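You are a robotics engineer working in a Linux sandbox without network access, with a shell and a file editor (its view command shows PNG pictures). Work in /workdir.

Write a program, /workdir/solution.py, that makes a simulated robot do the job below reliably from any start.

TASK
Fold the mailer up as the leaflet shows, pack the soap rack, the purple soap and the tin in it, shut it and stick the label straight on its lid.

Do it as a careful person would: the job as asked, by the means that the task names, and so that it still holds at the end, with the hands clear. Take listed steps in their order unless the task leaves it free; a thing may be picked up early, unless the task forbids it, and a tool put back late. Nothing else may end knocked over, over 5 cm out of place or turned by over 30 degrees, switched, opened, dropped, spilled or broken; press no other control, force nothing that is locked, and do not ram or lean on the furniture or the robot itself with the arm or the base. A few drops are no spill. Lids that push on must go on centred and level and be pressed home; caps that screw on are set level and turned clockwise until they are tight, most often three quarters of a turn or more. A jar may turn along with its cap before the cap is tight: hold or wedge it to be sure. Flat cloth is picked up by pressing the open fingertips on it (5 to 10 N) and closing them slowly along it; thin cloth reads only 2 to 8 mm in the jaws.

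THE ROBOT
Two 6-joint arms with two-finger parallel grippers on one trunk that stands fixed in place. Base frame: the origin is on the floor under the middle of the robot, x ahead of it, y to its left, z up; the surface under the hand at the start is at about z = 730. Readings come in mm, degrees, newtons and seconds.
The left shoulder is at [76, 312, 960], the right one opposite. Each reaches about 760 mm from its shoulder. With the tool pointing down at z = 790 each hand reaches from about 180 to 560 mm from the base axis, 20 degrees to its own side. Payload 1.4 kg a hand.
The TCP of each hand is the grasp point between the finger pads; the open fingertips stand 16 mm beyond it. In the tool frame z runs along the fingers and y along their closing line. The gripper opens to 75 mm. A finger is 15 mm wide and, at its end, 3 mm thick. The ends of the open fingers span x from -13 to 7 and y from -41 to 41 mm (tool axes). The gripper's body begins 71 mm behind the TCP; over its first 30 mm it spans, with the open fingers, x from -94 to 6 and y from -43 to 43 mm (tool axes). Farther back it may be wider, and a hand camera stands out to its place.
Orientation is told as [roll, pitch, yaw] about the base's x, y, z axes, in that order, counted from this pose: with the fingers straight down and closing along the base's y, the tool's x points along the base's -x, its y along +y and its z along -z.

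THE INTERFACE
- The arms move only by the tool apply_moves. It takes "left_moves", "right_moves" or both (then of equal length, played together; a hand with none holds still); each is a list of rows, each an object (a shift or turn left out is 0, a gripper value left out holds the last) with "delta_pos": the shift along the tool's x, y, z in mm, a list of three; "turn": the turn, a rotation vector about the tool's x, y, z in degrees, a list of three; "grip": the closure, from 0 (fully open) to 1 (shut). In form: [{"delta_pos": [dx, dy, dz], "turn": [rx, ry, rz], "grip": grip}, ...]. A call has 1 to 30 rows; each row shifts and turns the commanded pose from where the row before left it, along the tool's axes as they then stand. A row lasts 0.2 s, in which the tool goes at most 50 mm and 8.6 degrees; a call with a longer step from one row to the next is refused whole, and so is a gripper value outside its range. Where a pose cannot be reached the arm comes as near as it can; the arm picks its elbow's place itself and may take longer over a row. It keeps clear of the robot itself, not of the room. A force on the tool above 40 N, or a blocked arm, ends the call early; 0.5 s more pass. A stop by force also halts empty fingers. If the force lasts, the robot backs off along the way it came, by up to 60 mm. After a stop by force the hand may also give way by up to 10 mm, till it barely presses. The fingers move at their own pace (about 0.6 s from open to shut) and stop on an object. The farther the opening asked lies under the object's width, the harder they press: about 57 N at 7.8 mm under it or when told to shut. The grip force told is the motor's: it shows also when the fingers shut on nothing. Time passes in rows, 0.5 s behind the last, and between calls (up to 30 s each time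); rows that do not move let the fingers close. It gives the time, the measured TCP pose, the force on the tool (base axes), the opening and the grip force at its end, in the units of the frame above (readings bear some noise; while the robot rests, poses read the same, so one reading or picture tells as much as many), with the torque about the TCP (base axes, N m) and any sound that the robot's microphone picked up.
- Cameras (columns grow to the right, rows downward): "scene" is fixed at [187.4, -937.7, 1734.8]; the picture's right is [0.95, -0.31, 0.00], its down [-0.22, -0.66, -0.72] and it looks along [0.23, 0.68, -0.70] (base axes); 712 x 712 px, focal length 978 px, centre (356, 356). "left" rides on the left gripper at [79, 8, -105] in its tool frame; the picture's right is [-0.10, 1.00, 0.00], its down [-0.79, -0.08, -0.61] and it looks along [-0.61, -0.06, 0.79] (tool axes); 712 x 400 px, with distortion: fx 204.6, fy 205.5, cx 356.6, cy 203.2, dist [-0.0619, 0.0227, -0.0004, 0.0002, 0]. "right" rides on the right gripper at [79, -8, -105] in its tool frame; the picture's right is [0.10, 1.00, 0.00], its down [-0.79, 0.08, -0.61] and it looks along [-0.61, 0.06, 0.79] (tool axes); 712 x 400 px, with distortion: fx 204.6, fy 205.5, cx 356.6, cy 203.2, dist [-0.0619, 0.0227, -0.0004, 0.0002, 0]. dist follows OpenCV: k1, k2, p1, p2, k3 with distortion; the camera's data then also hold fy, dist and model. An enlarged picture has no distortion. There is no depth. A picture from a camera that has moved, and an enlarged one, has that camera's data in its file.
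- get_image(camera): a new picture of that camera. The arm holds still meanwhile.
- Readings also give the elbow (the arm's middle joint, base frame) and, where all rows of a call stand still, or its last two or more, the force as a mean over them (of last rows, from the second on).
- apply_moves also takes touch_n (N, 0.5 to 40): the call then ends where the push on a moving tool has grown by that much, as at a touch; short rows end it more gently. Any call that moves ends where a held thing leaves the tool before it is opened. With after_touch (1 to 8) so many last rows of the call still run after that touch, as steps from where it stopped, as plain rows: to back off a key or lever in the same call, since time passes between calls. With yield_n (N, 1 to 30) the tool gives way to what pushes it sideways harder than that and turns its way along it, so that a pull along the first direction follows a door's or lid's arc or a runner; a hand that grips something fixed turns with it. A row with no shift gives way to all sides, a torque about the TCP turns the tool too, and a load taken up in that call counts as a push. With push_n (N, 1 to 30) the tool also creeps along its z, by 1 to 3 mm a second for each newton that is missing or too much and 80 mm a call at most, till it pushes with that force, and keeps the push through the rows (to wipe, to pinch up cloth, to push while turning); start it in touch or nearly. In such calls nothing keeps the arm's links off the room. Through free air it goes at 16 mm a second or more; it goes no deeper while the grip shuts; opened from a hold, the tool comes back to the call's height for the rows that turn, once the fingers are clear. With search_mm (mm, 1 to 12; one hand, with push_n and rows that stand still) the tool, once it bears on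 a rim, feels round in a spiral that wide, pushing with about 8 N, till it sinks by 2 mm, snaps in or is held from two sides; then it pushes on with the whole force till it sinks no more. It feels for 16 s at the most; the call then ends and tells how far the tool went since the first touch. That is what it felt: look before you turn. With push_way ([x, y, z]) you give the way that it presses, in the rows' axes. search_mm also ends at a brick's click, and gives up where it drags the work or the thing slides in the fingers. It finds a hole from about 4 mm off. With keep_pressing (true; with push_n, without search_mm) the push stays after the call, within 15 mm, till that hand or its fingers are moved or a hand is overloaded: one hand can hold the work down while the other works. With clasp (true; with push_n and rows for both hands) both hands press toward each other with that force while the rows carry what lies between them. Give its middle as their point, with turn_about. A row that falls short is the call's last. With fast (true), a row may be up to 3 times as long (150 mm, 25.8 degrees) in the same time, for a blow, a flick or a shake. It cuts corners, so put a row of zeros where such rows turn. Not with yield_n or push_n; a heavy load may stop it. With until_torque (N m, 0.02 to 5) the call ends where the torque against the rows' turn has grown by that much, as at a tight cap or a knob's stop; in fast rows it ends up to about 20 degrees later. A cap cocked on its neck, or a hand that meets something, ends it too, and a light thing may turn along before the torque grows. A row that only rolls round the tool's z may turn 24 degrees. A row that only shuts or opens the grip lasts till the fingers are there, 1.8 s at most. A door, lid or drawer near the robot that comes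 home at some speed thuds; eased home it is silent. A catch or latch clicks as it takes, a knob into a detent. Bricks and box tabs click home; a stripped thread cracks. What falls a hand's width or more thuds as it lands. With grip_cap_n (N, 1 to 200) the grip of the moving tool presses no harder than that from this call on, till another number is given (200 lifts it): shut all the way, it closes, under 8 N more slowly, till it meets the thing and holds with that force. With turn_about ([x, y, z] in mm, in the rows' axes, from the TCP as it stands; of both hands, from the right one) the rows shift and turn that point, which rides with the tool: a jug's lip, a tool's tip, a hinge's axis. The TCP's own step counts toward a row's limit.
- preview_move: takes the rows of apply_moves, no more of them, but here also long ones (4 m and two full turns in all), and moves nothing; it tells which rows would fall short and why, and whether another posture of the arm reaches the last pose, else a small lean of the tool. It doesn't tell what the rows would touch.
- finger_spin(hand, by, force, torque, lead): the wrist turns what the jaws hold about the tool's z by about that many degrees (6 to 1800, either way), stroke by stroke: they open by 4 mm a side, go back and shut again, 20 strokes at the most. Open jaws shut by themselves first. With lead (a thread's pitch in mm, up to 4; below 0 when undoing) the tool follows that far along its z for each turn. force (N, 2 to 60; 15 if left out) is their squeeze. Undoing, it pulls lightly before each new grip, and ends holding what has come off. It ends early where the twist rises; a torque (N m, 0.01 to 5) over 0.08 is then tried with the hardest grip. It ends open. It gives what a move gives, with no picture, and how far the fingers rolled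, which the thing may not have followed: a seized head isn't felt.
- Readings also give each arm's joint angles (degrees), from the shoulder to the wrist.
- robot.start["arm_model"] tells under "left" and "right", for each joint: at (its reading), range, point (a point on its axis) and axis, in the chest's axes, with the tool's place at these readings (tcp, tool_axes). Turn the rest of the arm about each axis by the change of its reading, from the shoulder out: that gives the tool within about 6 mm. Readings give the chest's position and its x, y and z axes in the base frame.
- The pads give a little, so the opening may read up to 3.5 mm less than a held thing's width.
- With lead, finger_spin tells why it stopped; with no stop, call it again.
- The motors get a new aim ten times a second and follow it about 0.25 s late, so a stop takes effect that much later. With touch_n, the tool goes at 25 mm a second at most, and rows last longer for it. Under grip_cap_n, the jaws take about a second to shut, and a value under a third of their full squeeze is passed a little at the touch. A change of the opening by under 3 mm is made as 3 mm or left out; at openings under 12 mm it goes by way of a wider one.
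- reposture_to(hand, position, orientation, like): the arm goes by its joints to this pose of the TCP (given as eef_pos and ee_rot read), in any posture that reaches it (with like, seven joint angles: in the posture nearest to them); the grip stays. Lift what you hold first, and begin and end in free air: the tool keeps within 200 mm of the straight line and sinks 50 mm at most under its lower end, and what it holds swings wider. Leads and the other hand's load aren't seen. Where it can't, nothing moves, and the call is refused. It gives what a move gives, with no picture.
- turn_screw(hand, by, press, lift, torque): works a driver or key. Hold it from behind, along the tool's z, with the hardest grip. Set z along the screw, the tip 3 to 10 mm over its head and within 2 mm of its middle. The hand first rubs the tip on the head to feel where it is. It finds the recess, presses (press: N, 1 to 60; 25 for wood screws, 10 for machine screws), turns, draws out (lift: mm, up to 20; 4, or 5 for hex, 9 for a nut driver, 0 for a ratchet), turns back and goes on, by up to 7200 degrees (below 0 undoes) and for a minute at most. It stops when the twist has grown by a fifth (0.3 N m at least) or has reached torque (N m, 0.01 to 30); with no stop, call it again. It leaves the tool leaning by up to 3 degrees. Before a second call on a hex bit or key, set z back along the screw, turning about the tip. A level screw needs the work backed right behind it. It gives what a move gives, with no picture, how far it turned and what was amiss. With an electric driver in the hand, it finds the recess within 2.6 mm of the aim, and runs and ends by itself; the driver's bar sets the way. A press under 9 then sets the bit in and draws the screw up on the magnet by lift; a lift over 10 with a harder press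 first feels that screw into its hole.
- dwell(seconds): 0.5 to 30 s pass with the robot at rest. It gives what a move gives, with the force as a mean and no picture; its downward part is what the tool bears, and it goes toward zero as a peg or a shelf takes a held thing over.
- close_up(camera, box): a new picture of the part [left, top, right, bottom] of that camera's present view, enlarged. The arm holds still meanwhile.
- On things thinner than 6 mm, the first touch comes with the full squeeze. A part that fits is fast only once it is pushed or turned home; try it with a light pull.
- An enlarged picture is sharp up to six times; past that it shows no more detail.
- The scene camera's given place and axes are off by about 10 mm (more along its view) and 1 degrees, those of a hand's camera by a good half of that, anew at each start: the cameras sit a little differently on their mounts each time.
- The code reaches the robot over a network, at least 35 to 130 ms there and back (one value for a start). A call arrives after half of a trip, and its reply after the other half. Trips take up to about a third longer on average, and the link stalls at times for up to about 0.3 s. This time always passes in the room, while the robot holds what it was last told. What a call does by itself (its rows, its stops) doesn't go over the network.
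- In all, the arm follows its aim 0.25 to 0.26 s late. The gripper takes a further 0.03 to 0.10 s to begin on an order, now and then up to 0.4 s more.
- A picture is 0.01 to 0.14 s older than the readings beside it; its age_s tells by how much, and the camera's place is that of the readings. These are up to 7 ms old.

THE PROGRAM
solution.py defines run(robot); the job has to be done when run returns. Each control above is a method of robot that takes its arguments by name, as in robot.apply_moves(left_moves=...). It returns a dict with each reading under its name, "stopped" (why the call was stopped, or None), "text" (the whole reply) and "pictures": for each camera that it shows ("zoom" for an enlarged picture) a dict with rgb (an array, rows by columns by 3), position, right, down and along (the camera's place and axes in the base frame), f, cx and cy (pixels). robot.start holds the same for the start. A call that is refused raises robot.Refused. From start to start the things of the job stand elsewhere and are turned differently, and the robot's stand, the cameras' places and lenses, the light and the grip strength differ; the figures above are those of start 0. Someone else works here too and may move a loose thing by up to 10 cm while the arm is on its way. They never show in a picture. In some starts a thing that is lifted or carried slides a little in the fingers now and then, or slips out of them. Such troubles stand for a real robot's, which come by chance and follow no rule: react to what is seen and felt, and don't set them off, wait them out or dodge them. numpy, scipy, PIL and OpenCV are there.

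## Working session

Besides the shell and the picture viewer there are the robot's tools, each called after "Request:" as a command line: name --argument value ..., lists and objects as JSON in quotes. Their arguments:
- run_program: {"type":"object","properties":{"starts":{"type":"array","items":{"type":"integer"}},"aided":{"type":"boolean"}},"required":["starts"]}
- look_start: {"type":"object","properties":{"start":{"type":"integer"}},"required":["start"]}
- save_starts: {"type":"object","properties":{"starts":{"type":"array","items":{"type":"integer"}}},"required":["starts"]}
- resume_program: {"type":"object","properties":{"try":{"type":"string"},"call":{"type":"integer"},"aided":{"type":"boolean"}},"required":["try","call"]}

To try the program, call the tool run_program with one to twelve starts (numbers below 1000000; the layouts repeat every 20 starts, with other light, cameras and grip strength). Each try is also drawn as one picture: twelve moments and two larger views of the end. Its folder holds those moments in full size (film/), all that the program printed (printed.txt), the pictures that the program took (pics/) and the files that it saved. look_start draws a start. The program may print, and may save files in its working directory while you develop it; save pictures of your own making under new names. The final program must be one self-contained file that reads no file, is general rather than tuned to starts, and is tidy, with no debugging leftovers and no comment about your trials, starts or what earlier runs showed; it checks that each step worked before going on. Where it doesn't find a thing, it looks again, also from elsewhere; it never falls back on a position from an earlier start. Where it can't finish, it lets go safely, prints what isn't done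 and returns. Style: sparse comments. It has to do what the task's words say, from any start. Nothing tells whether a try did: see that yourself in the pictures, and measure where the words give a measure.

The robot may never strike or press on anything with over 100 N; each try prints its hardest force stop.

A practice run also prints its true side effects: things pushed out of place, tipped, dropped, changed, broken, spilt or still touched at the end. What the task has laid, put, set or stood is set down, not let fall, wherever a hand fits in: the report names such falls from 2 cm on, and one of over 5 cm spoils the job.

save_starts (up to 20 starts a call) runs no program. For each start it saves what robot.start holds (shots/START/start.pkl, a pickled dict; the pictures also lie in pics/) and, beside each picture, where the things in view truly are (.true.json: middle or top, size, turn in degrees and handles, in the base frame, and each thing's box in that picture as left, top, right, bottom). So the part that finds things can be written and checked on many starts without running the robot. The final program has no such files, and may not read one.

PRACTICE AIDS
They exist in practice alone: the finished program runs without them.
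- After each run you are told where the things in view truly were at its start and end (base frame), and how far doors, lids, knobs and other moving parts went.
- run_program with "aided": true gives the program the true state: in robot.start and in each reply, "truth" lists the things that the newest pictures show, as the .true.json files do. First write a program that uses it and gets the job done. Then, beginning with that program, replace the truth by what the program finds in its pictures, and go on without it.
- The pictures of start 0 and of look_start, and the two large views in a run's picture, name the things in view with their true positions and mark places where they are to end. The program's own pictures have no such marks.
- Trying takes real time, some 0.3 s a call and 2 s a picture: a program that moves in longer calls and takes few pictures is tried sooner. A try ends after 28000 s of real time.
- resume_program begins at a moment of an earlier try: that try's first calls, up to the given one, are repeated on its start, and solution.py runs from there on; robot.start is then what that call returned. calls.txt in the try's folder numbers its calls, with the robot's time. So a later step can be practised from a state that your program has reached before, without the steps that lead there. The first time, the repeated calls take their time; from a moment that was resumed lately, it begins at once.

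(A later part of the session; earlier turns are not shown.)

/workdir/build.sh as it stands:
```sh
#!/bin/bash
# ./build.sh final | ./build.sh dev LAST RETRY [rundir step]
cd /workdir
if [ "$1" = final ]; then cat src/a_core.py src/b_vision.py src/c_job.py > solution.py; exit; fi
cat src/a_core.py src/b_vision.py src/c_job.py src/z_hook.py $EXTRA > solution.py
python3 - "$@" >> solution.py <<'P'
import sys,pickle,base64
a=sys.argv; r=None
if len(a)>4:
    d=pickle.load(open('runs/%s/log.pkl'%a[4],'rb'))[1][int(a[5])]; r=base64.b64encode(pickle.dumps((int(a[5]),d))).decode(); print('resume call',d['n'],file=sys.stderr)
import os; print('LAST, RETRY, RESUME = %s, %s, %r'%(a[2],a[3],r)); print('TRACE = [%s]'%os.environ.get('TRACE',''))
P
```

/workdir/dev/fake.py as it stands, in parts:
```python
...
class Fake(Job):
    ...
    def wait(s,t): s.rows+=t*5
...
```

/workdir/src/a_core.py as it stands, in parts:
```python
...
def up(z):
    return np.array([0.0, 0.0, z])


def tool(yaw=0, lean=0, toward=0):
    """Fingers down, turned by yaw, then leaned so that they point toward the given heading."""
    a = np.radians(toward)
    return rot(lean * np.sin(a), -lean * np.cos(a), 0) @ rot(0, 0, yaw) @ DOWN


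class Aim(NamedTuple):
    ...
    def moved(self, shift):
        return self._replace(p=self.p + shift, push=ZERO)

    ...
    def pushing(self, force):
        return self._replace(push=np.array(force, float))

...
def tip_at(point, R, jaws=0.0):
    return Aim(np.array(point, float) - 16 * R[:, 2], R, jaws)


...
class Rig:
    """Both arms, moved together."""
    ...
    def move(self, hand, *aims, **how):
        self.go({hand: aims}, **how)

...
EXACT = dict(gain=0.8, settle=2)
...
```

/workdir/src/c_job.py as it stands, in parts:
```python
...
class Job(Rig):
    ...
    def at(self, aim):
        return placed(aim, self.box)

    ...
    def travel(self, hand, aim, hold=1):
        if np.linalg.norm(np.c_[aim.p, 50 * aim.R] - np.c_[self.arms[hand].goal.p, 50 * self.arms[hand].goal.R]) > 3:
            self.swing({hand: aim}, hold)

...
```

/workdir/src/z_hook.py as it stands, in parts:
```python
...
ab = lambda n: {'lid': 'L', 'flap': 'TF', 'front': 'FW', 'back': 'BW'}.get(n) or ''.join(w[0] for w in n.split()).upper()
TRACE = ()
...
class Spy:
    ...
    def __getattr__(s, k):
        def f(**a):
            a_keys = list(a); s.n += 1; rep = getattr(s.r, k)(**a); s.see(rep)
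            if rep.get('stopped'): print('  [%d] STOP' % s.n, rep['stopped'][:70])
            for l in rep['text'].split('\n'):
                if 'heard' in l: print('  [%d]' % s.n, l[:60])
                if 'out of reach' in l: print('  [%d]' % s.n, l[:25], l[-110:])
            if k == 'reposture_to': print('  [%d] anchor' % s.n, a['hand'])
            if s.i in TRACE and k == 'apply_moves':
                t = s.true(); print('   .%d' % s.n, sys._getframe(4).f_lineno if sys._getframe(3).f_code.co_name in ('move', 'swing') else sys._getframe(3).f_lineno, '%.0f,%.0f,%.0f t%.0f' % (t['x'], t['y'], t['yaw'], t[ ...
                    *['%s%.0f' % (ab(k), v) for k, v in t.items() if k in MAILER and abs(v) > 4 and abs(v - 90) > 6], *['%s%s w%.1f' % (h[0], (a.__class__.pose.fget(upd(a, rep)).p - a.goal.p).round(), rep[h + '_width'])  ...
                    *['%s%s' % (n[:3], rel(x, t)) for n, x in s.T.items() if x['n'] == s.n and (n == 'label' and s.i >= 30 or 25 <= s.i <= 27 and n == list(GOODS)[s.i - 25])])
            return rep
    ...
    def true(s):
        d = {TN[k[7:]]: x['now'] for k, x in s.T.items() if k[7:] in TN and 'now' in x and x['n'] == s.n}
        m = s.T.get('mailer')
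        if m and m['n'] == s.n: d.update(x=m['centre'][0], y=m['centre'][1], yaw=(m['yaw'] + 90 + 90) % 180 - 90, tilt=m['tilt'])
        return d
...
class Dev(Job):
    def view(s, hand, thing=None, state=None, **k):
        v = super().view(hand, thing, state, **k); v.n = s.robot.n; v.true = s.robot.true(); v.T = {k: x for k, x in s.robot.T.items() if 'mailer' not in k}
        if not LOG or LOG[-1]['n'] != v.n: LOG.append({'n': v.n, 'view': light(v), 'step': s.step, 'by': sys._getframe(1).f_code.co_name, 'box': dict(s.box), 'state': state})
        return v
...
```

Request:
resume_program --try "072_start1" --call 478 --aided true

```text
start 1: the program crashed; ended at 828 s after 49 calls; force stops 0; side effects: sp label is still touched; picture: runs/073_start1/film.png
truly, at the start (base frame, mm): mailer middle [452.0, -55.0, 731.0], turned -89.0 degrees; soap rack middle [564.0, 272.0, 750.0], turned -83.0 degrees; mailer inside top [456.0, -55.0, 733.0], turned -89.0 degrees; purple soap middle [397.0, 243.0, 750.0], turned -76.0 degrees; tin middle [480.0, 258.0, 750.0], turned -90.0 degrees; label middle [453.0, -390.0, 806.0], turned -90.0 degrees; mailer right front ear middle [375.0, -157.0, 731.0], turned to -0.0 degrees (shut 90.0, open 0.0); mailer front wall middle [372.0, -57.0, 731.0], turned to -0.0 degrees (shut 90.0, open 0.0); mailer right outer wall middle [454.0, -173.0, 731.0], turned to -0.0 degrees (shut 90.0, open 0.0); mailer right wall top middle [455.0, -211.0, 731.0], turned to -0.0 degrees (shut 90.0, open 0.0); mailer left front ear middle [371.0, 43.0, 731.0], turned to -0.0 degrees (shut 90.0, open 0.0); mailer right inner wall middle [456.0, -248.0, 731.0], turned to -0.0 degrees (shut 90.0, open 0.0); mailer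 right back ear middle [532.0, -154.0, 731.0], turned to 0.0 degrees (shut 90.0, open 0.0); mailer back wall middle [532.0, -54.0, 731.0], turned to -0.0 degrees (shut 90.0, open 0.0); mailer left outer wall middle [449.0, 63.0, 731.0], turned to -0.0 degrees (shut 90.0, open 0.0); mailer left wall top middle [449.0, 100.0, 731.0], turned to 0.0 degrees (shut 90.0, open 0.0)
truly, at the end (base frame, mm): mailer middle [376.0, 43.0, 731.0], turned -102.0 degrees; soap rack middle [383.0, 46.0, 741.0], turned -12.0 degrees; mailer inside top [380.0, 43.0, 733.0], turned -102.0 degrees; purple soap middle [385.0, 44.0, 757.0], turned -13.0 degrees; tin middle [384.0, 45.0, 774.0], turned -99.0 degrees; label middle [385.0, 26.0, 845.0], turned -103.0 degrees; mailer lid middle [377.0, 43.0, 799.0], turned to 91.1 degrees (shut 90.0, open 0.0); mailer right wall top middle [359.0, -35.0, 800.0], turned to 94.6 degrees (shut 90.0, open 0.0); mailer tuck flap middle [334.0, 53.0, 766.0], turned to 88.5 degrees (shut 90.0, open 0.0); mailer front wall middle [331.0, 53.0, 766.0], turned to 89.3 degrees (shut 90.0, open 0.0); mailer right lid wing middle [364.0, -27.0, 774.0], turned to 91.4 degrees (shut 90.0, open 0.0); mailer left wall top middle [393.0, 122.0, 800.0], turned to 94.4 degrees (shut 90.0, open 0.0); mailer right inner wall middle [360.0, -31.0, 766.0], turned to 84.7 degrees (shut 90.0, open 0.0); mailer back wall middle [420.0, 34.0, 766.0], turned to 91.1 degrees (shut 90.0, open 0.0); mailer right front ear middle [334.0, -29.0, 765.0], turned to 89.4 degrees (shut 90.0, open 0.0); mailer right outer wall middle [359.0, -38.0, 766.0], turned to 89.6 degrees (shut 90.0, open 0.0)
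truly, parts that move: mailer right front ear turns from 90 (shut) to 0 (open) degrees: -0 at the start, -0 to 89.4 on the way, 89.4 at the end; mailer front wall turns from 90 (shut) to 0 (open) degrees: -0 at the start, -0 to 89.4 on the way, 89.3 at the end; mailer right outer wall turns from 90 (shut) to 0 (open) degrees: -0 at the start, -0 to 89.6 on the way, 89.6 at the end; mailer right wall top turns from 90 (shut) to 0 (open) degrees: -0 at the start, -0 to 94.7 on the way, 94.6 at the end; mailer left front ear turns from 90 (shut) to 0 (open) degrees: -0 at the start, -0 to 89.4 on the way, 89.4 at the end; mailer right inner wall turns from 90 (shut) to 0 (open) degrees: -0 at the start, -0 to 84.7 on the way, 84.7 at the end; mailer right back ear turns from 90 (shut) to 0 (open) degrees: 0 at the start, 0 to 0 on the way, 0 at the end; mailer back wall turns from 90 (shut) to 0 (open) degrees: -0 at the start, -0 to 91.1 on the way, 91.1 at the end
  [489] q0.86 d+2,+8,+0.4 L89/77 TF87/101
  !! Setback the lid does not stay shut
29 [489] 766s pressing the lid home: 377,43,-12 t0 LW93 LT94 L77 TF101 LI85
  [510] q0.85 d+3,+7,+0.3 L87/91
29 [510] 799s pressing the lid home: 376,43,-12 t0 LW93 LT94 LI85
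  found [ 454.1 -391.2  805.4    0.5] ([453.0, -390.0, 806.0], 0.0)
30 [523] 819s taking the label: 376,43,-12 t0 LW93 LT94 LI85
   .524 724 376,43,-12 t0 r[-2.  3. -1.] w0.3 lab[  8. -10. 113.] y0 t42
   .525 1235 376,43,-12 t0 r[-2.  2. -0.] w0.3 lab[  9. -11. 114.] y0 t41
   .526 1235 376,43,-12 t0 r[ 1. -0.  0.] w0.3 lab[ 12. -13. 114.] y-1 t41
   .527 724 376,43,-12 t0 l[ 2. -0.  5.] w74.5 lab[ 12. -15. 115.] y-1 t41
31 [527] 828s sticking the label on: 376,43,-12 t0 LW93 LT94 RT95 RI85
Traceback (most recent call last):
  File "solution.py", line 1441, in run
    if RETRY: J.work(first)
              ~~~~~~^^^^^^^
  File "solution.py", line 1335, in work
    step()
    ~~~~^^
  File "solution.py", line 1432, in g
    try: f()
         ~^^
  File "solution.py", line 1236, in stick_label
    label, hand = self.label_in_hand(), self.arms['right'].pose
                  ~~~~~~~~~~~~~~~~~~^^
  File "solution.py", line 1410, in label_in_hand
    l = super().label_in_hand(); print('  in hand', rel({'centre': [l[k] for k in 'xyz'], 'yaw': l['yaw'], 'tilt': l['pitch']}, s.box), 'true', 'label' in s.robot.T and rel(s.robot.T['label'], s.robot.true())); return l
  File "solution.py", line 1222, in label_in_hand
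    view = self.view('left', CARD, self.box, 60)
TypeError: Dev.view() takes from 2 to 4 positional arguments but 5 were given
```

```bash
cd /workdir && cat runs/073_start1/printed.txt | sed 's/  */ /g' | cut -c1-130 | head -32
```

```text
 [489] q0.86 d+2,+8,+0.4 L89/77 TF87/101
 !! Setback the lid does not stay shut
29 [489] 766s pressing the lid home: 377,43,-12 t0 LW93 LT94 L77 TF101 LI85
 [510] q0.85 d+3,+7,+0.3 L87/91
29 [510] 799s pressing the lid home: 376,43,-12 t0 LW93 LT94 LI85
 found [ 454.1 -391.2 805.4 0.5] ([453.0, -390.0, 806.0], 0.0)
30 [523] 819s taking the label: 376,43,-12 t0 LW93 LT94 LI85
 .524 724 376,43,-12 t0 r[-2. 3. -1.] w0.3 lab[ 8. -10. 113.] y0 t42
 .525 1235 376,43,-12 t0 r[-2. 2. -0.] w0.3 lab[ 9. -11. 114.] y0 t41
 .526 1235 376,43,-12 t0 r[ 1. -0. 0.] w0.3 lab[ 12. -13. 114.] y-1 t41
 .527 724 376,43,-12 t0 l[ 2. -0. 5.] w74.5 lab[ 12. -15. 115.] y-1 t41
31 [527] 828s sticking the label on: 376,43,-12 t0 LW93 LT94 RT95 RI85
Traceback (most recent call last):
 File "solution.py", line 1441, in run
 if RETRY: J.work(first)
 ~~~~~~^^^^^^^
 File "solution.py", line 1335, in work
 step()
 ~~~~^^
 File "solution.py", line 1432, in g
 try: f()
 ~^^
 File "solution.py", line 1236, in stick_label
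 label, hand = self.label_in_hand(), self.arms['right'].pose
 ~~~~~~~~~~~~~~~~~~^^
 File "solution.py", line 1410, in label_in_hand
 l = super().label_in_hand(); print(' in hand', rel({'centre': [l[k] for k in 'xyz'], 'yaw': l['yaw'], 'tilt': l['pitch']}, s.box)
 File "solution.py", line 1222, in label_in_hand
```

```bash
cd /workdir && sed -i 's/def view(s, hand, thing=None, state=None, \*\*k):/def view(s, hand, thing=None, state=None, *k):/; s/super().view(hand, thing, state, \*\*k)/super().view(hand, thing, state, *k)/; s/if k in MAILER and abs(v) > 4 and abs(v - 90) > 6\]/if k in MAILER and abs(v) > 4 and abs(v - 90) > 6 or k == "lid"]/' src/z_hook.py; TRACE=29,31 ./build.sh dev 99 1 072_start1 29
```

```text
resume call 478
```

Request:
resume_program --try "072_start1" --call 478 --aided true

```text
start 1: the program ran to its end; ended at 861 s after 79 calls; force stops 0; side effects: none; picture: runs/074_start1/film.png
truly, at the start (base frame, mm): mailer middle [452.0, -55.0, 731.0], turned -89.0 degrees; soap rack middle [564.0, 272.0, 750.0], turned -83.0 degrees; mailer inside top [456.0, -55.0, 733.0], turned -89.0 degrees; purple soap middle [397.0, 243.0, 750.0], turned -76.0 degrees; tin middle [480.0, 258.0, 750.0], turned -90.0 degrees; label middle [453.0, -390.0, 806.0], turned -90.0 degrees; mailer right front ear middle [375.0, -157.0, 731.0], turned to -0.0 degrees (shut 90.0, open 0.0); mailer front wall middle [372.0, -57.0, 731.0], turned to -0.0 degrees (shut 90.0, open 0.0); mailer right outer wall middle [454.0, -173.0, 731.0], turned to -0.0 degrees (shut 90.0, open 0.0); mailer right wall top middle [455.0, -211.0, 731.0], turned to -0.0 degrees (shut 90.0, open 0.0); mailer left front ear middle [371.0, 43.0, 731.0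], turned to -0.0 degrees (shut 90.0, open 0.0); mailer right inner wall middle [456.0, -248.0, 731.0], turned to -0.0 degrees (shut 90.0, open 0.0); mailer right back ear middle [532.0, -154.0, 731.0], turned to 0.0 degrees (shut 90.0, open 0.0); mailer back wall middle [532.0, -54.0, 731.0], turned to -0.0 degrees (shut 90.0, open 0.0); mailer left outer wall middle [449.0, 63.0, 731.0], turned to -0.0 degrees (shut 90.0, open 0.0); mailer left wall top middle [449.0, 100.0, 731.0], turned to 0.0 degrees (shut 90.0, open 0.0)
truly, at the end (base frame, mm): mailer middle [375.0, 44.0, 731.0], turned -103.0 degrees; label middle [371.0, 21.0, 801.0], turned -103.0 degrees; mailer left wall top middle [392.0, 122.0, 800.0], turned to 94.4 degrees (shut 90.0, open 0.0); label feeder middle [490.0, -390.0, 767.0], turned -90.0 degrees; mailer left front ear middle [367.0, 128.0, 765.0], turned to 89.4 degrees (shut 90.0, open 0.0); mailer left outer wall middle [393.0, 125.0, 766.0], turned to 89.6 degrees (shut 90.0, open 0.0); order board middle [480.0, 258.0, 736.0], turned -80.0 degrees; mailer left lid wing middle [392.0, 112.0, 774.0], turned to 93.1 degrees (shut 90.0, open 0.0); mailer left inner wall middle [391.0, 118.0, 766.0], turned to 85.0 degrees (shut 90.0, open 0.0); mailer lid middle [375.0, 44.0, 799.0], turned to 91.2 degrees (shut 90.0, open 0.0); mailer front wall middle [330.0, 54.0, 766.0], turned to 89.3 degrees (shut 90.0, open 0.0); mailer tuck flap middle [333.0, 53.0, 766.0], turned to 88.5 degrees (shut 90.0, open 0.0); mailer right wall top middle [357.0, -35.0, 800.0], turned to 94.6 degrees (shut 90.0, open 0.0); mailer right outer wall middle [356.0, -38.0, 766.0], turned to 89.6 degrees (shut 90.0, open 0.0); mailer right front ear middle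 [332.0, -29.0, 765.0], turned to 89.4 degrees (shut 90.0, open 0.0); mailer right lid wing middle [362.0, -27.0, 774.0], turned to 91.4 degrees (shut 90.0, open 0.0)
truly, parts that move: mailer right front ear turns from 90 (shut) to 0 (open) degrees: -0 at the start, -0 to 89.4 on the way, 89.4 at the end; mailer front wall turns from 90 (shut) to 0 (open) degrees: -0 at the start, -0 to 89.4 on the way, 89.3 at the end; mailer right outer wall turns from 90 (shut) to 0 (open) degrees: -0 at the start, -0 to 89.6 on the way, 89.6 at the end; mailer right wall top turns from 90 (shut) to 0 (open) degrees: -0 at the start, -0 to 94.7 on the way, 94.6 at the end; mailer left front ear turns from 90 (shut) to 0 (open) degrees: -0 at the start, -0 to 89.4 on the way, 89.4 at the end; mailer right inner wall turns from 90 (shut) to 0 (open) degrees: -0 at the start, -0 to 84.7 on the way, 84.7 at the end; mailer right back ear turns from 90 (shut) to 0 (open) degrees: 0 at the start, 0 to 0 on the way, 0 at the end; mailer back wall turns from 90 (shut) to 0 (open) degrees: -0 at the start, -0 to 91.1 on the way, 91.1 at the end
[-1. -1.  2.] w0.0 lab[  1. -23.  72.] y0 t3
   .526 1260 375,44,-13 t0 L91 l[ 1. -1.  5.] w0.0 lab[  1. -23.  71.] y0 t2
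   .527 1261 375,44,-13 t0 L91 l[ 1. -0.  3.] w0.0 lab[  1. -23.  71.] y0 t2
   .528 1261 375,44,-13 t0 L91 l[ 1. -1.  1.] w0.0 lab[  1. -23.  71.] y0 t2
   .529 1261 375,44,-13 t0 L91 l[-3.  2. -2.] w0.0 lab[  1. -23.  71.] y0 t2
   .530 1262 375,44,-13 t0 L92 l[ 1.  1. -1.] w0.0 lab[  1. -23.  70.] y0 t3
   .531 1260 375,44,-13 t0 L91 l[3. 0. 6.] w0.0 lab[  1. -23.  71.] y0 t2
   .532 1261 375,44,-13 t0 L91 l[ 2. -0.  2.] w0.0 lab[  1. -23.  71.] y0 t2
   .533 1261 375,44,-13 t0 L91 l[ 2. -1.  1.] w0.0 lab[  1. -23.  71.] y0 t2
   .534 1261 375,44,-13 t0 L91 l[-2.  1. -1.] w0.0 lab[  1. -23.  71.] y0 t2
   .535 1262 375,44,-13 t0 L92 l[ 0.  1. -2.] w0.0 lab[  1. -23.  70.] y0 t3
   .536 1260 375,44,-13 t0 L91 l[2. 1. 4.] w0.0 lab[  1. -23.  71.] y0 t2
   .537 1261 375,44,-13 t0 L91 l[0. 1. 2.] w0.0 lab[  1. -23.  71.] y0 t2
   .538 1261 375,44,-13 t0 L91 l[ 0. -1.  0.] w0.0 lab[  1. -23.  71.] y0 t2
   .539 1262 375,44,-13 t0 L92 l[ 1.  0. -2.] w0.0 lab[  1. -23.  70.] y0 t3
   .540 1260 375,44,-13 t0 L91 l[1. 1. 4.] w0.0 lab[  1. -23.  71.] y0 t2
   .541 1261 375,44,-13 t0 L91 l[ 1. -1.  2.] w0.0 lab[  1. -23.  71.] y0 t2
   .542 1261 375,44,-13 t0 L91 l[-0. -0.  2.] w0.0 lab[  1. -23.  71.] y0 t2
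   .543 1261 375,44,-13 t0 L91 l[-1.  1. -1.] w0.0 lab[  1. -23.  71.] y0 t2
   .544 1262 375,44,-13 t0 L92 l[ 1.  1. -2.] w0.0 lab[  1. -23.  70.] y0 t3
   .545 1260 375,44,-13 t0 L91 l[2. 0. 5.] w0.0 lab[  1. -23.  71.] y0 t2
   .546 1261 375,44,-13 t0 L91 l[1. 0. 4.] w0.0 lab[  1. -23.  71.] y0 t2
   .547 1261 375,44,-13 t0 L91 l[-0. -0.  2.] w0.0 lab[  1. -23.  71.] y0 t2
   .548 1261 375,44,-13 t0 L91 l[ 1. -1. -1.] w0.0 lab[  1. -23.  71.] y0 t2
   .549 1262 375,44,-13 t0 L92 l[ 0.  1. -1.] w0.0 lab[  1. -23.  70.] y0 t3
   .550 1260 375,44,-13 t0 L91 l[1. 0. 4.] w0.0 lab[  1. -23.  71.] y0 t2
   .551 1261 375,44,-13 t0 L91 l[-0.  2.  2.] w0.0 lab[  1. -23.  71.] y0 t2
   .552 1261 375,44,-13 t0 L91 l[ 1. -1.  2.] w0.0 lab[  1. -23.  71.] y0 t2
   .553 1261 375,44,-13 t0 L91 l[-1.  1. -1.] w0.0 lab[  1. -23.  71.] y0 t2
   .554 1262 375,44,-13 t0 L91 l[ 2. -0. -1.] w0.0 lab[  1. -23.  70.] y0 t3
   .555 724 375,44,-13 t0 L91 l[3. 1. 4.] w0.0 lab[  1. -23.  71.] y0 t2
  [556] q0.85 d+2,+6,+1.1
31 [556] 858s sticking the label on: 375,44,-13 t0 LW93 LT94 LI85 RT95 RI85
32 [557] 861s clearing the hands: 375,44,-13 t0 LW93 LT94 LI85 RT95
```

```bash
cd /workdir && cat runs/074_start1/printed.txt | sed 's/  */ /g' | cut -c1-130 | head -62
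```

```text
 .479 724 379,40,-12 t0 L51 TF111 l[0. 2. 3.] w0.0
 .480 1188 379,40,-12 t0 L51 TF111 l[1. 1. 0.] w0.0
 .481 1190 379,40,-12 t0 L51 TF111 l[ 2. -1. 3.] w0.0
 .482 1190 379,40,-12 t0 L60 TF109 l[ 1. 2. -2.] w0.0
 .483 1190 379,40,-12 t0 L71 TF104 l[ 1. 2. -3.] w0.0
 .484 1190 378,42,-12 t0 L84 l[-0. 4. -6.] w0.0
 .485 1190 378,42,-12 t0 L92 l[-0. 4. -3.] w0.0
 .487 1192 378,42,-12 t0 L91 l[1. 2. 2.] w0.0
 .488 724 378,42,-12 t0 L91 l[ 3. -0. 4.] w0.0
 [489] q0.84 d+2,+7,+0.3 L88/91
29 [489] 766s pressing the lid home: 378,42,-12 t0 LW93 LT94 LI85 RT95
 found [ 454. -391.4 805.3 0.5] ([453.0, -390.0, 806.0], 0.0)
30 [502] 786s taking the label: 378,42,-12 t0 LW93 LT94 LI85 RT95
 .503 724 378,42,-12 t0 L91 r[-2. 4. -0.] w0.3 lab[ 5. -11. 115.] y0 t42
 .504 1235 378,42,-12 t0 L91 r[-2. 2. 0.] w0.3 lab[ 5. -12. 116.] y0 t42
 .505 1235 378,42,-12 t0 L91 r[1. 1. 1.] w0.3 lab[ 9. -13. 116.] y0 t41
 .506 1235 378,42,-12 t0 L91 r[ 1. -2. -1.] w0.3 lab[ 10. -16. 114.] y-1 t41
 .507 724 378,42,-12 t0 L91 l[1. 0. 4.] w75.1 lab[ 9. -18. 114.] y-1 t41
 in hand [ 9. -18. 113.] y-1 t41 true [ 9. -18. 114.] y-1 t41
 .509 1241 378,42,-12 t0 L91 r[-0. 1. 1.] w0.3 lab[ 8. -21. 108.] y0 t42
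 .510 1244 378,42,-12 t0 L91 r[ 0. 1. -0.] w0.3 lab[ 9. -20. 96.] y0 t41
 .511 1244 378,42,-12 t0 L77 TF101 r[ 2. 0. -0.] w0.3 lab[ 9. -22. 93.] y-1 t31
 .512 1244 378,42,-12 t0 L77 TF101 r[-1. -1. -1.] w0.3 lab[ 7. -23. 92.] y0 t29
 .513 1244 378,42,-12 t0 L77 TF101 r[ 1. -1. -0.] w0.3 lab[ 5. -23. 88.] y-1 t18
 .514 1244 377,42,-12 t0 L80 TF98 r[ 2. -1. 2.] w0.3 lab[ 5. -22. 85.] y-1 t7
 .515 1244 377,42,-12 t0 L80 TF98 r[ 2. -1. 2.] w0.3 lab[ 5. -22. 85.] y-1 t6
 .516 1244 377,42,-12 t0 L83 TF96 r[ 2. -0. 1.] w0.3 lab[ 5. -22. 83.] y-1 t6
 .517 1244 376,43,-12 t0 L85 r[ 0. 0. -0.] w0.3 lab[ 4. -23. 82.] y0 t4
 .518 724 376,43,-12 t0 L86 l[-1. 0. 1.] w0.0 lab[ 4. -23. 82.] y0 t4
 .519 1261 376,43,-12 t0 L86 l[ 2. -2. 2.] w0.0 lab[ 4. -23. 82.] y0 t3
 .520 1261 376,43,-12 t0 L86 l[ 1. -0. -0.] w0.0 lab[ 4. -23. 82.] y0 t3
 .521 1262 375,44,-12 t0 L92 l[-0. 2. -1.] w0.0 lab[ 4. -24. 80.] y0 t7
 .522 1246 375,44,-13 t0 L92 r[4. 4. 2.] w11.3 lab[ 3. -23. 79.] y0 t3
 .523 1247 375,44,-13 t0 L92 r[1. 1. 1.] w11.3 lab[ 1. -23. 72.] y0 t3
 .524 1249 375,44,-13 t0 L92 r[0. 1. 0.] w0.0 lab[ 1. -23. 72.] y0 t3
 .525 727 375,44,-13 t0 L92 r[-1. -1. 2.] w0.0 lab[ 1. -23. 72.] y0 t3
 .526 1260 375,44,-13 t0 L91 l[ 1. -1. 5.] w0.0 lab[ 1. -23. 71.] y0 t2
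 .527 1261 375,44,-13 t0 L91 l[ 1. -0. 3.] w0.0 lab[ 1. -23. 71.] y0 t2
 .528 1261 375,44,-13 t0 L91 l[ 1. -1. 1.] w0.0 lab[ 1. -23. 71.] y0 t2
 .529 1261 375,44,-13 t0 L91 l[-3. 2. -2.] w0.0 lab[ 1. -23. 71.] y0 t2
 .530 1262 375,44,-13 t0 L92 l[ 1. 1. -1.] w0.0 lab[ 1. -23. 70.] y0 t3
 .531 1260 375,44,-13 t0 L91 l[3. 0. 6.] w0.0 lab[ 1. -23. 71.] y0 t2
 .532 1261 375,44,-13 t0 L91 l[ 2. -0. 2.] w0.0 lab[ 1. -23. 71.] y0 t2
 .533 1261 375,44,-13 t0 L91 l[ 2. -1. 1.] w0.0 lab[ 1. -23. 71.] y0 t2
 .534 1261 375,44,-13 t0 L91 l[-2. 1. -1.] w0.0 lab[ 1. -23. 71.] y0 t2
 .535 1262 375,44,-13 t0 L92 l[ 0. 1. -2.] w0.0 lab[ 1. -23. 70.] y0 t3
 .536 1260 375,44,-13 t0 L91 l[2. 1. 4.] w0.0 lab[ 1. -23. 71.] y0 t2
 .537 1261 375,44,-13 t0 L91 l[0. 1. 2.] w0.0 lab[ 1. -23. 71.] y0 t2
 .538 1261 375,44,-13 t0 L91 l[ 0. -1. 0.] w0.0 lab[ 1. -23. 71.] y0 t2
 .539 1262 375,44,-13 t0 L92 l[ 1. 0. -2.] w0.0 lab[ 1. -23. 70.] y0 t3
 .540 1260 375,44,-13 t0 L91 l[1. 1. 4.] w0.0 lab[ 1. -23. 71.] y0 t2
 .541 1261 375,44,-13 t0 L91 l[ 1. -1. 2.] w0.0 lab[ 1. -23. 71.] y0 t2
 .542 1261 375,44,-13 t0 L91 l[-0. -0. 2.] w0.0 lab[ 1. -23. 71.] y0 t2
 .543 1261 375,44,-13 t0 L91 l[-1. 1. -1.] w0.0 lab[ 1. -23. 71.] y0 t2
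 .544 1262 375,44,-13 t0 L92 l[ 1. 1. -2.] w0.0 lab[ 1. -23. 70.] y0 t3
 .545 1260 375,44,-13 t0 L91 l[2. 0. 5.] w0.0 lab[ 1. -23. 71.] y0 t2
 .546 1261 375,44,-13 t0 L91 l[1. 0. 4.] w0.0 lab[ 1. -23. 71.] y0 t2
 .547 1261 375,44,-13 t0 L91 l[-0. -0. 2.] w0.0 lab[ 1. -23. 71.] y0 t2
 .548 1261 375,44,-13 t0 L91 l[ 1. -1. -1.] w0.0 lab[ 1. -23. 71.] y0 t2
 .549 1262 375,44,-13 t0 L92 l[ 0. 1. -1.] w0.0 lab[ 1. -23. 70.] y0 t3
 .550 1260 375,44,-13 t0 L91 l[1. 0. 4.] w0.0 lab[ 1. -23. 71.] y0 t2
 .551 1261 375,44,-13 t0 L91 l[-0. 2. 2.] w0.0 lab[ 1. -23. 71.] y0 t2
```

```bash
cd /workdir
cat > /tmp/x.py <<'P'

def take_label(self):
    def show(tag):
        t = self.robot.true(); print(tag, '%.0f' % self.robot.clock, *['%s%.1f' % (ab(k), t[k]) for k in ('lid', 'flap', 'back', 'front', 'left wing', 'right wing') if k in t])
    def poke(x, f, t=1, step=5):
        a = self.at(tip_at((x, 0, 71), tool(90, 10, -90)))
        self.move('left', a.moved(up(25)), **EXACT)
        self.move('left', a, a.pushing(up(-f)), step=5, hold=int(t * 5), gain=0); show('  press %d %d' % (x, f))
        self.move('left', a, a.moved(up(25)), step=step); show('  off')
    show('start')
    for k in range(3): self.wait(20); show('wait')
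    self.travel('left', self.at(tip_at((0, 0, 150), tool(90, 10, -90))))
    for x, f in ((36, 2), (-27, 10), (40, 4), (-27, 10), (-27, 4), (-36, 16), (36, 2), (-27, 10), (0, 6)): poke(x, f)
    self.wait(20); show('wait')
    raise SystemExit
Job.take_label = take_label
P
EXTRA=/tmp/x.py ./build.sh dev 99 1 074_start1 30
```

```text
resume call 489
```

Request:
resume_program --try "074_start1" --call 489 --aided true

```text
start 1: the program ran to its end; ended at 920 s after 46 calls; force stops 0; side effects: none; picture: runs/075_start1/film.png
truly, at the start (base frame, mm): mailer middle [452.0, -55.0, 731.0], turned -89.0 degrees; soap rack middle [564.0, 272.0, 750.0], turned -83.0 degrees; mailer inside top [456.0, -55.0, 733.0], turned -89.0 degrees; purple soap middle [397.0, 243.0, 750.0], turned -76.0 degrees; tin middle [480.0, 258.0, 750.0], turned -90.0 degrees; label middle [453.0, -390.0, 806.0], turned -90.0 degrees; mailer right front ear middle [375.0, -157.0, 731.0], turned to -0.0 degrees (shut 90.0, open 0.0); mailer front wall middle [372.0, -57.0, 731.0], turned to -0.0 degrees (shut 90.0, open 0.0); mailer right outer wall middle [454.0, -173.0, 731.0], turned to -0.0 degrees (shut 90.0, open 0.0); mailer right wall top middle [455.0, -211.0, 731.0], turned to -0.0 degrees (shut 90.0, open 0.0); mailer left front ear middle [371.0, 43.0, 731.0], turned to -0.0 degrees (shut 90.0, open 0.0); mailer right inner wall middle [456.0, -248.0, 731.0], turned to -0.0 degrees (shut 90.0, open 0.0); mailer right back ear middle [532.0, -154.0, 731.0], turned to 0.0 degrees (shut 90.0, open 0.0); mailer back wall middle [532.0, -54.0, 731.0], turned to -0.0 degrees (shut 90.0, open 0.0); mailer left outer wall middle [449.0, 63.0, 731.0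], turned to -0.0 degrees (shut 90.0, open 0.0); mailer left wall top middle [449.0, 100.0, 731.0], turned to 0.0 degrees (shut 90.0, open 0.0)
truly, at the end (base frame, mm): mailer middle [377.0, 43.0, 731.0], turned -102.0 degrees; label middle [453.0, -390.0, 806.0], turned -90.0 degrees; mailer lid middle [377.0, 43.0, 799.0], turned to 91.2 degrees (shut 90.0, open 0.0); mailer left wall top middle [394.0, 121.0, 800.0], turned to 94.4 degrees (shut 90.0, open 0.0); mailer back wall middle [421.0, 33.0, 766.0], turned to 91.1 degrees (shut 90.0, open 0.0); mailer tuck flap middle [335.0, 52.0, 766.0], turned to 88.4 degrees (shut 90.0, open 0.0); mailer front wall middle [332.0, 53.0, 766.0], turned to 89.3 degrees (shut 90.0, open 0.0); mailer left lid wing middle [394.0, 111.0, 774.0], turned to 93.1 degrees (shut 90.0, open 0.0); mailer right wall top middle [360.0, -35.0, 800.0], turned to 94.6 degrees (shut 90.0, open 0.0); mailer left inner wall middle [393.0, 118.0, 766.0], turned to 85.0 degrees (shut 90.0, open 0.0); mailer right lid wing middle [364.0, -27.0, 774.0], turned to 91.4 degrees (shut 90.0, open 0.0); mailer left outer wall middle [395.0, 125.0, 766.0], turned to 89.6 degrees (shut 90.0, open 0.0); mailer left front ear middle [368.0, 127.0, 765.0], turned to 89.4 degrees (shut 90.0, open 0.0); mailer right inner wall middle [361.0, -32.0, 766.0], turned to 84.7 degrees (shut 90.0, open 0.0); mailer right outer wall middle [359.0, -39.0, 766.0], turned to 89.6 degrees (shut 90.0, open 0.0); mailer right front ear middle [334.0, -30.0, 765.0], turned to 89.4 degrees (shut 90.0, open 0.0)
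truly, parts that move: mailer right front ear turns from 90 (shut) to 0 (open) degrees: -0 at the start, -0 to 89.4 on the way, 89.4 at the end; mailer front wall turns from 90 (shut) to 0 (open) degrees: -0 at the start, -0 to 89.4 on the way, 89.3 at the end; mailer right outer wall turns from 90 (shut) to 0 (open) degrees: -0 at the start, -0 to 89.6 on the way, 89.6 at the end; mailer right wall top turns from 90 (shut) to 0 (open) degrees: -0 at the start, -0 to 94.7 on the way, 94.6 at the end; mailer left front ear turns from 90 (shut) to 0 (open) degrees: -0 at the start, -0 to 89.4 on the way, 89.4 at the end; mailer right inner wall turns from 90 (shut) to 0 (open) degrees: -0 at the start, -0 to 84.7 on the way, 84.7 at the end; mailer right back ear turns from 90 (shut) to 0 (open) degrees: 0 at the start, 0 to 0 on the way, 0 at the end; mailer back wall turns from 90 (shut) to 0 (open) degrees: -0 at the start, -0 to 91.1 on the way, 91.1 at the end
start 766
wait 786 L91.1 TF88.5 BW91.1 FW89.3 LW93.1 RW91.4
wait 807 L91.1 TF88.5 BW91.1 FW89.3 LW93.1 RW91.4
wait 827 L91.1 TF88.5 BW91.1 FW89.3 LW93.1 RW91.4
  press 36 2 836 L91.1 TF88.5 BW91.1 FW89.3 LW93.1 RW91.4
  off 838 L77.3 TF100.5 BW91.1 FW89.3 LW93.1 RW91.4
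  press -27 10 844 L91.5 TF88.1 BW91.1 FW89.2 LW93.1 RW91.4
  off 846 L91.1 TF88.5 BW91.1 FW89.3 LW93.1 RW91.4
  press 40 4 852 L91.1 TF88.5 BW91.1 FW89.3 LW93.1 RW91.4
  off 854 L77.2 TF100.6 BW91.1 FW89.3 LW93.1 RW91.4
  press -27 10 859 L91.5 TF88.1 BW91.1 FW89.2 LW93.1 RW91.4
  off 861 L91.2 TF88.4 BW91.1 FW89.3 LW93.1 RW91.4
  press -27 4 866 L91.5 TF88.1 BW91.1 FW89.2 LW93.1 RW91.4
  off 868 L91.1 TF88.6 BW91.1 FW89.3 LW93.1 RW91.4
  press -36 16 873 L91.5 TF88.1 BW91.1 FW89.2 LW93.1 RW91.4
  off 875 L91.2 TF88.4 BW91.1 FW89.3 LW93.1 RW91.4
  press 36 2 881 L91.2 TF88.5 BW91.1 FW89.3 LW93.1 RW91.4
  off 883 L90.9 TF88.8 BW91.1 FW89.3 LW93.1 RW91.4
  press -27 10 889 L91.5 TF88.1 BW91.1 FW89.2 LW93.1 RW91.4
  off 891 L91.1 TF88.5 BW91.1 FW89.3 LW93.1 RW91.4
  press 0 6 897 L91.5 TF88.1 BW91.1 FW89.2 LW93.1 RW91.4
  off 899 L91.2 TF88.4 BW91.1 FW89.3 LW93.1 RW91.4
wait 920 L91.2 TF88.4 BW91.1 FW89.3 LW93.1 RW91.4
30 [535] 920s taking the label: 377,43,-12 t0 LT94 LW93 LI85 RT95
END
```

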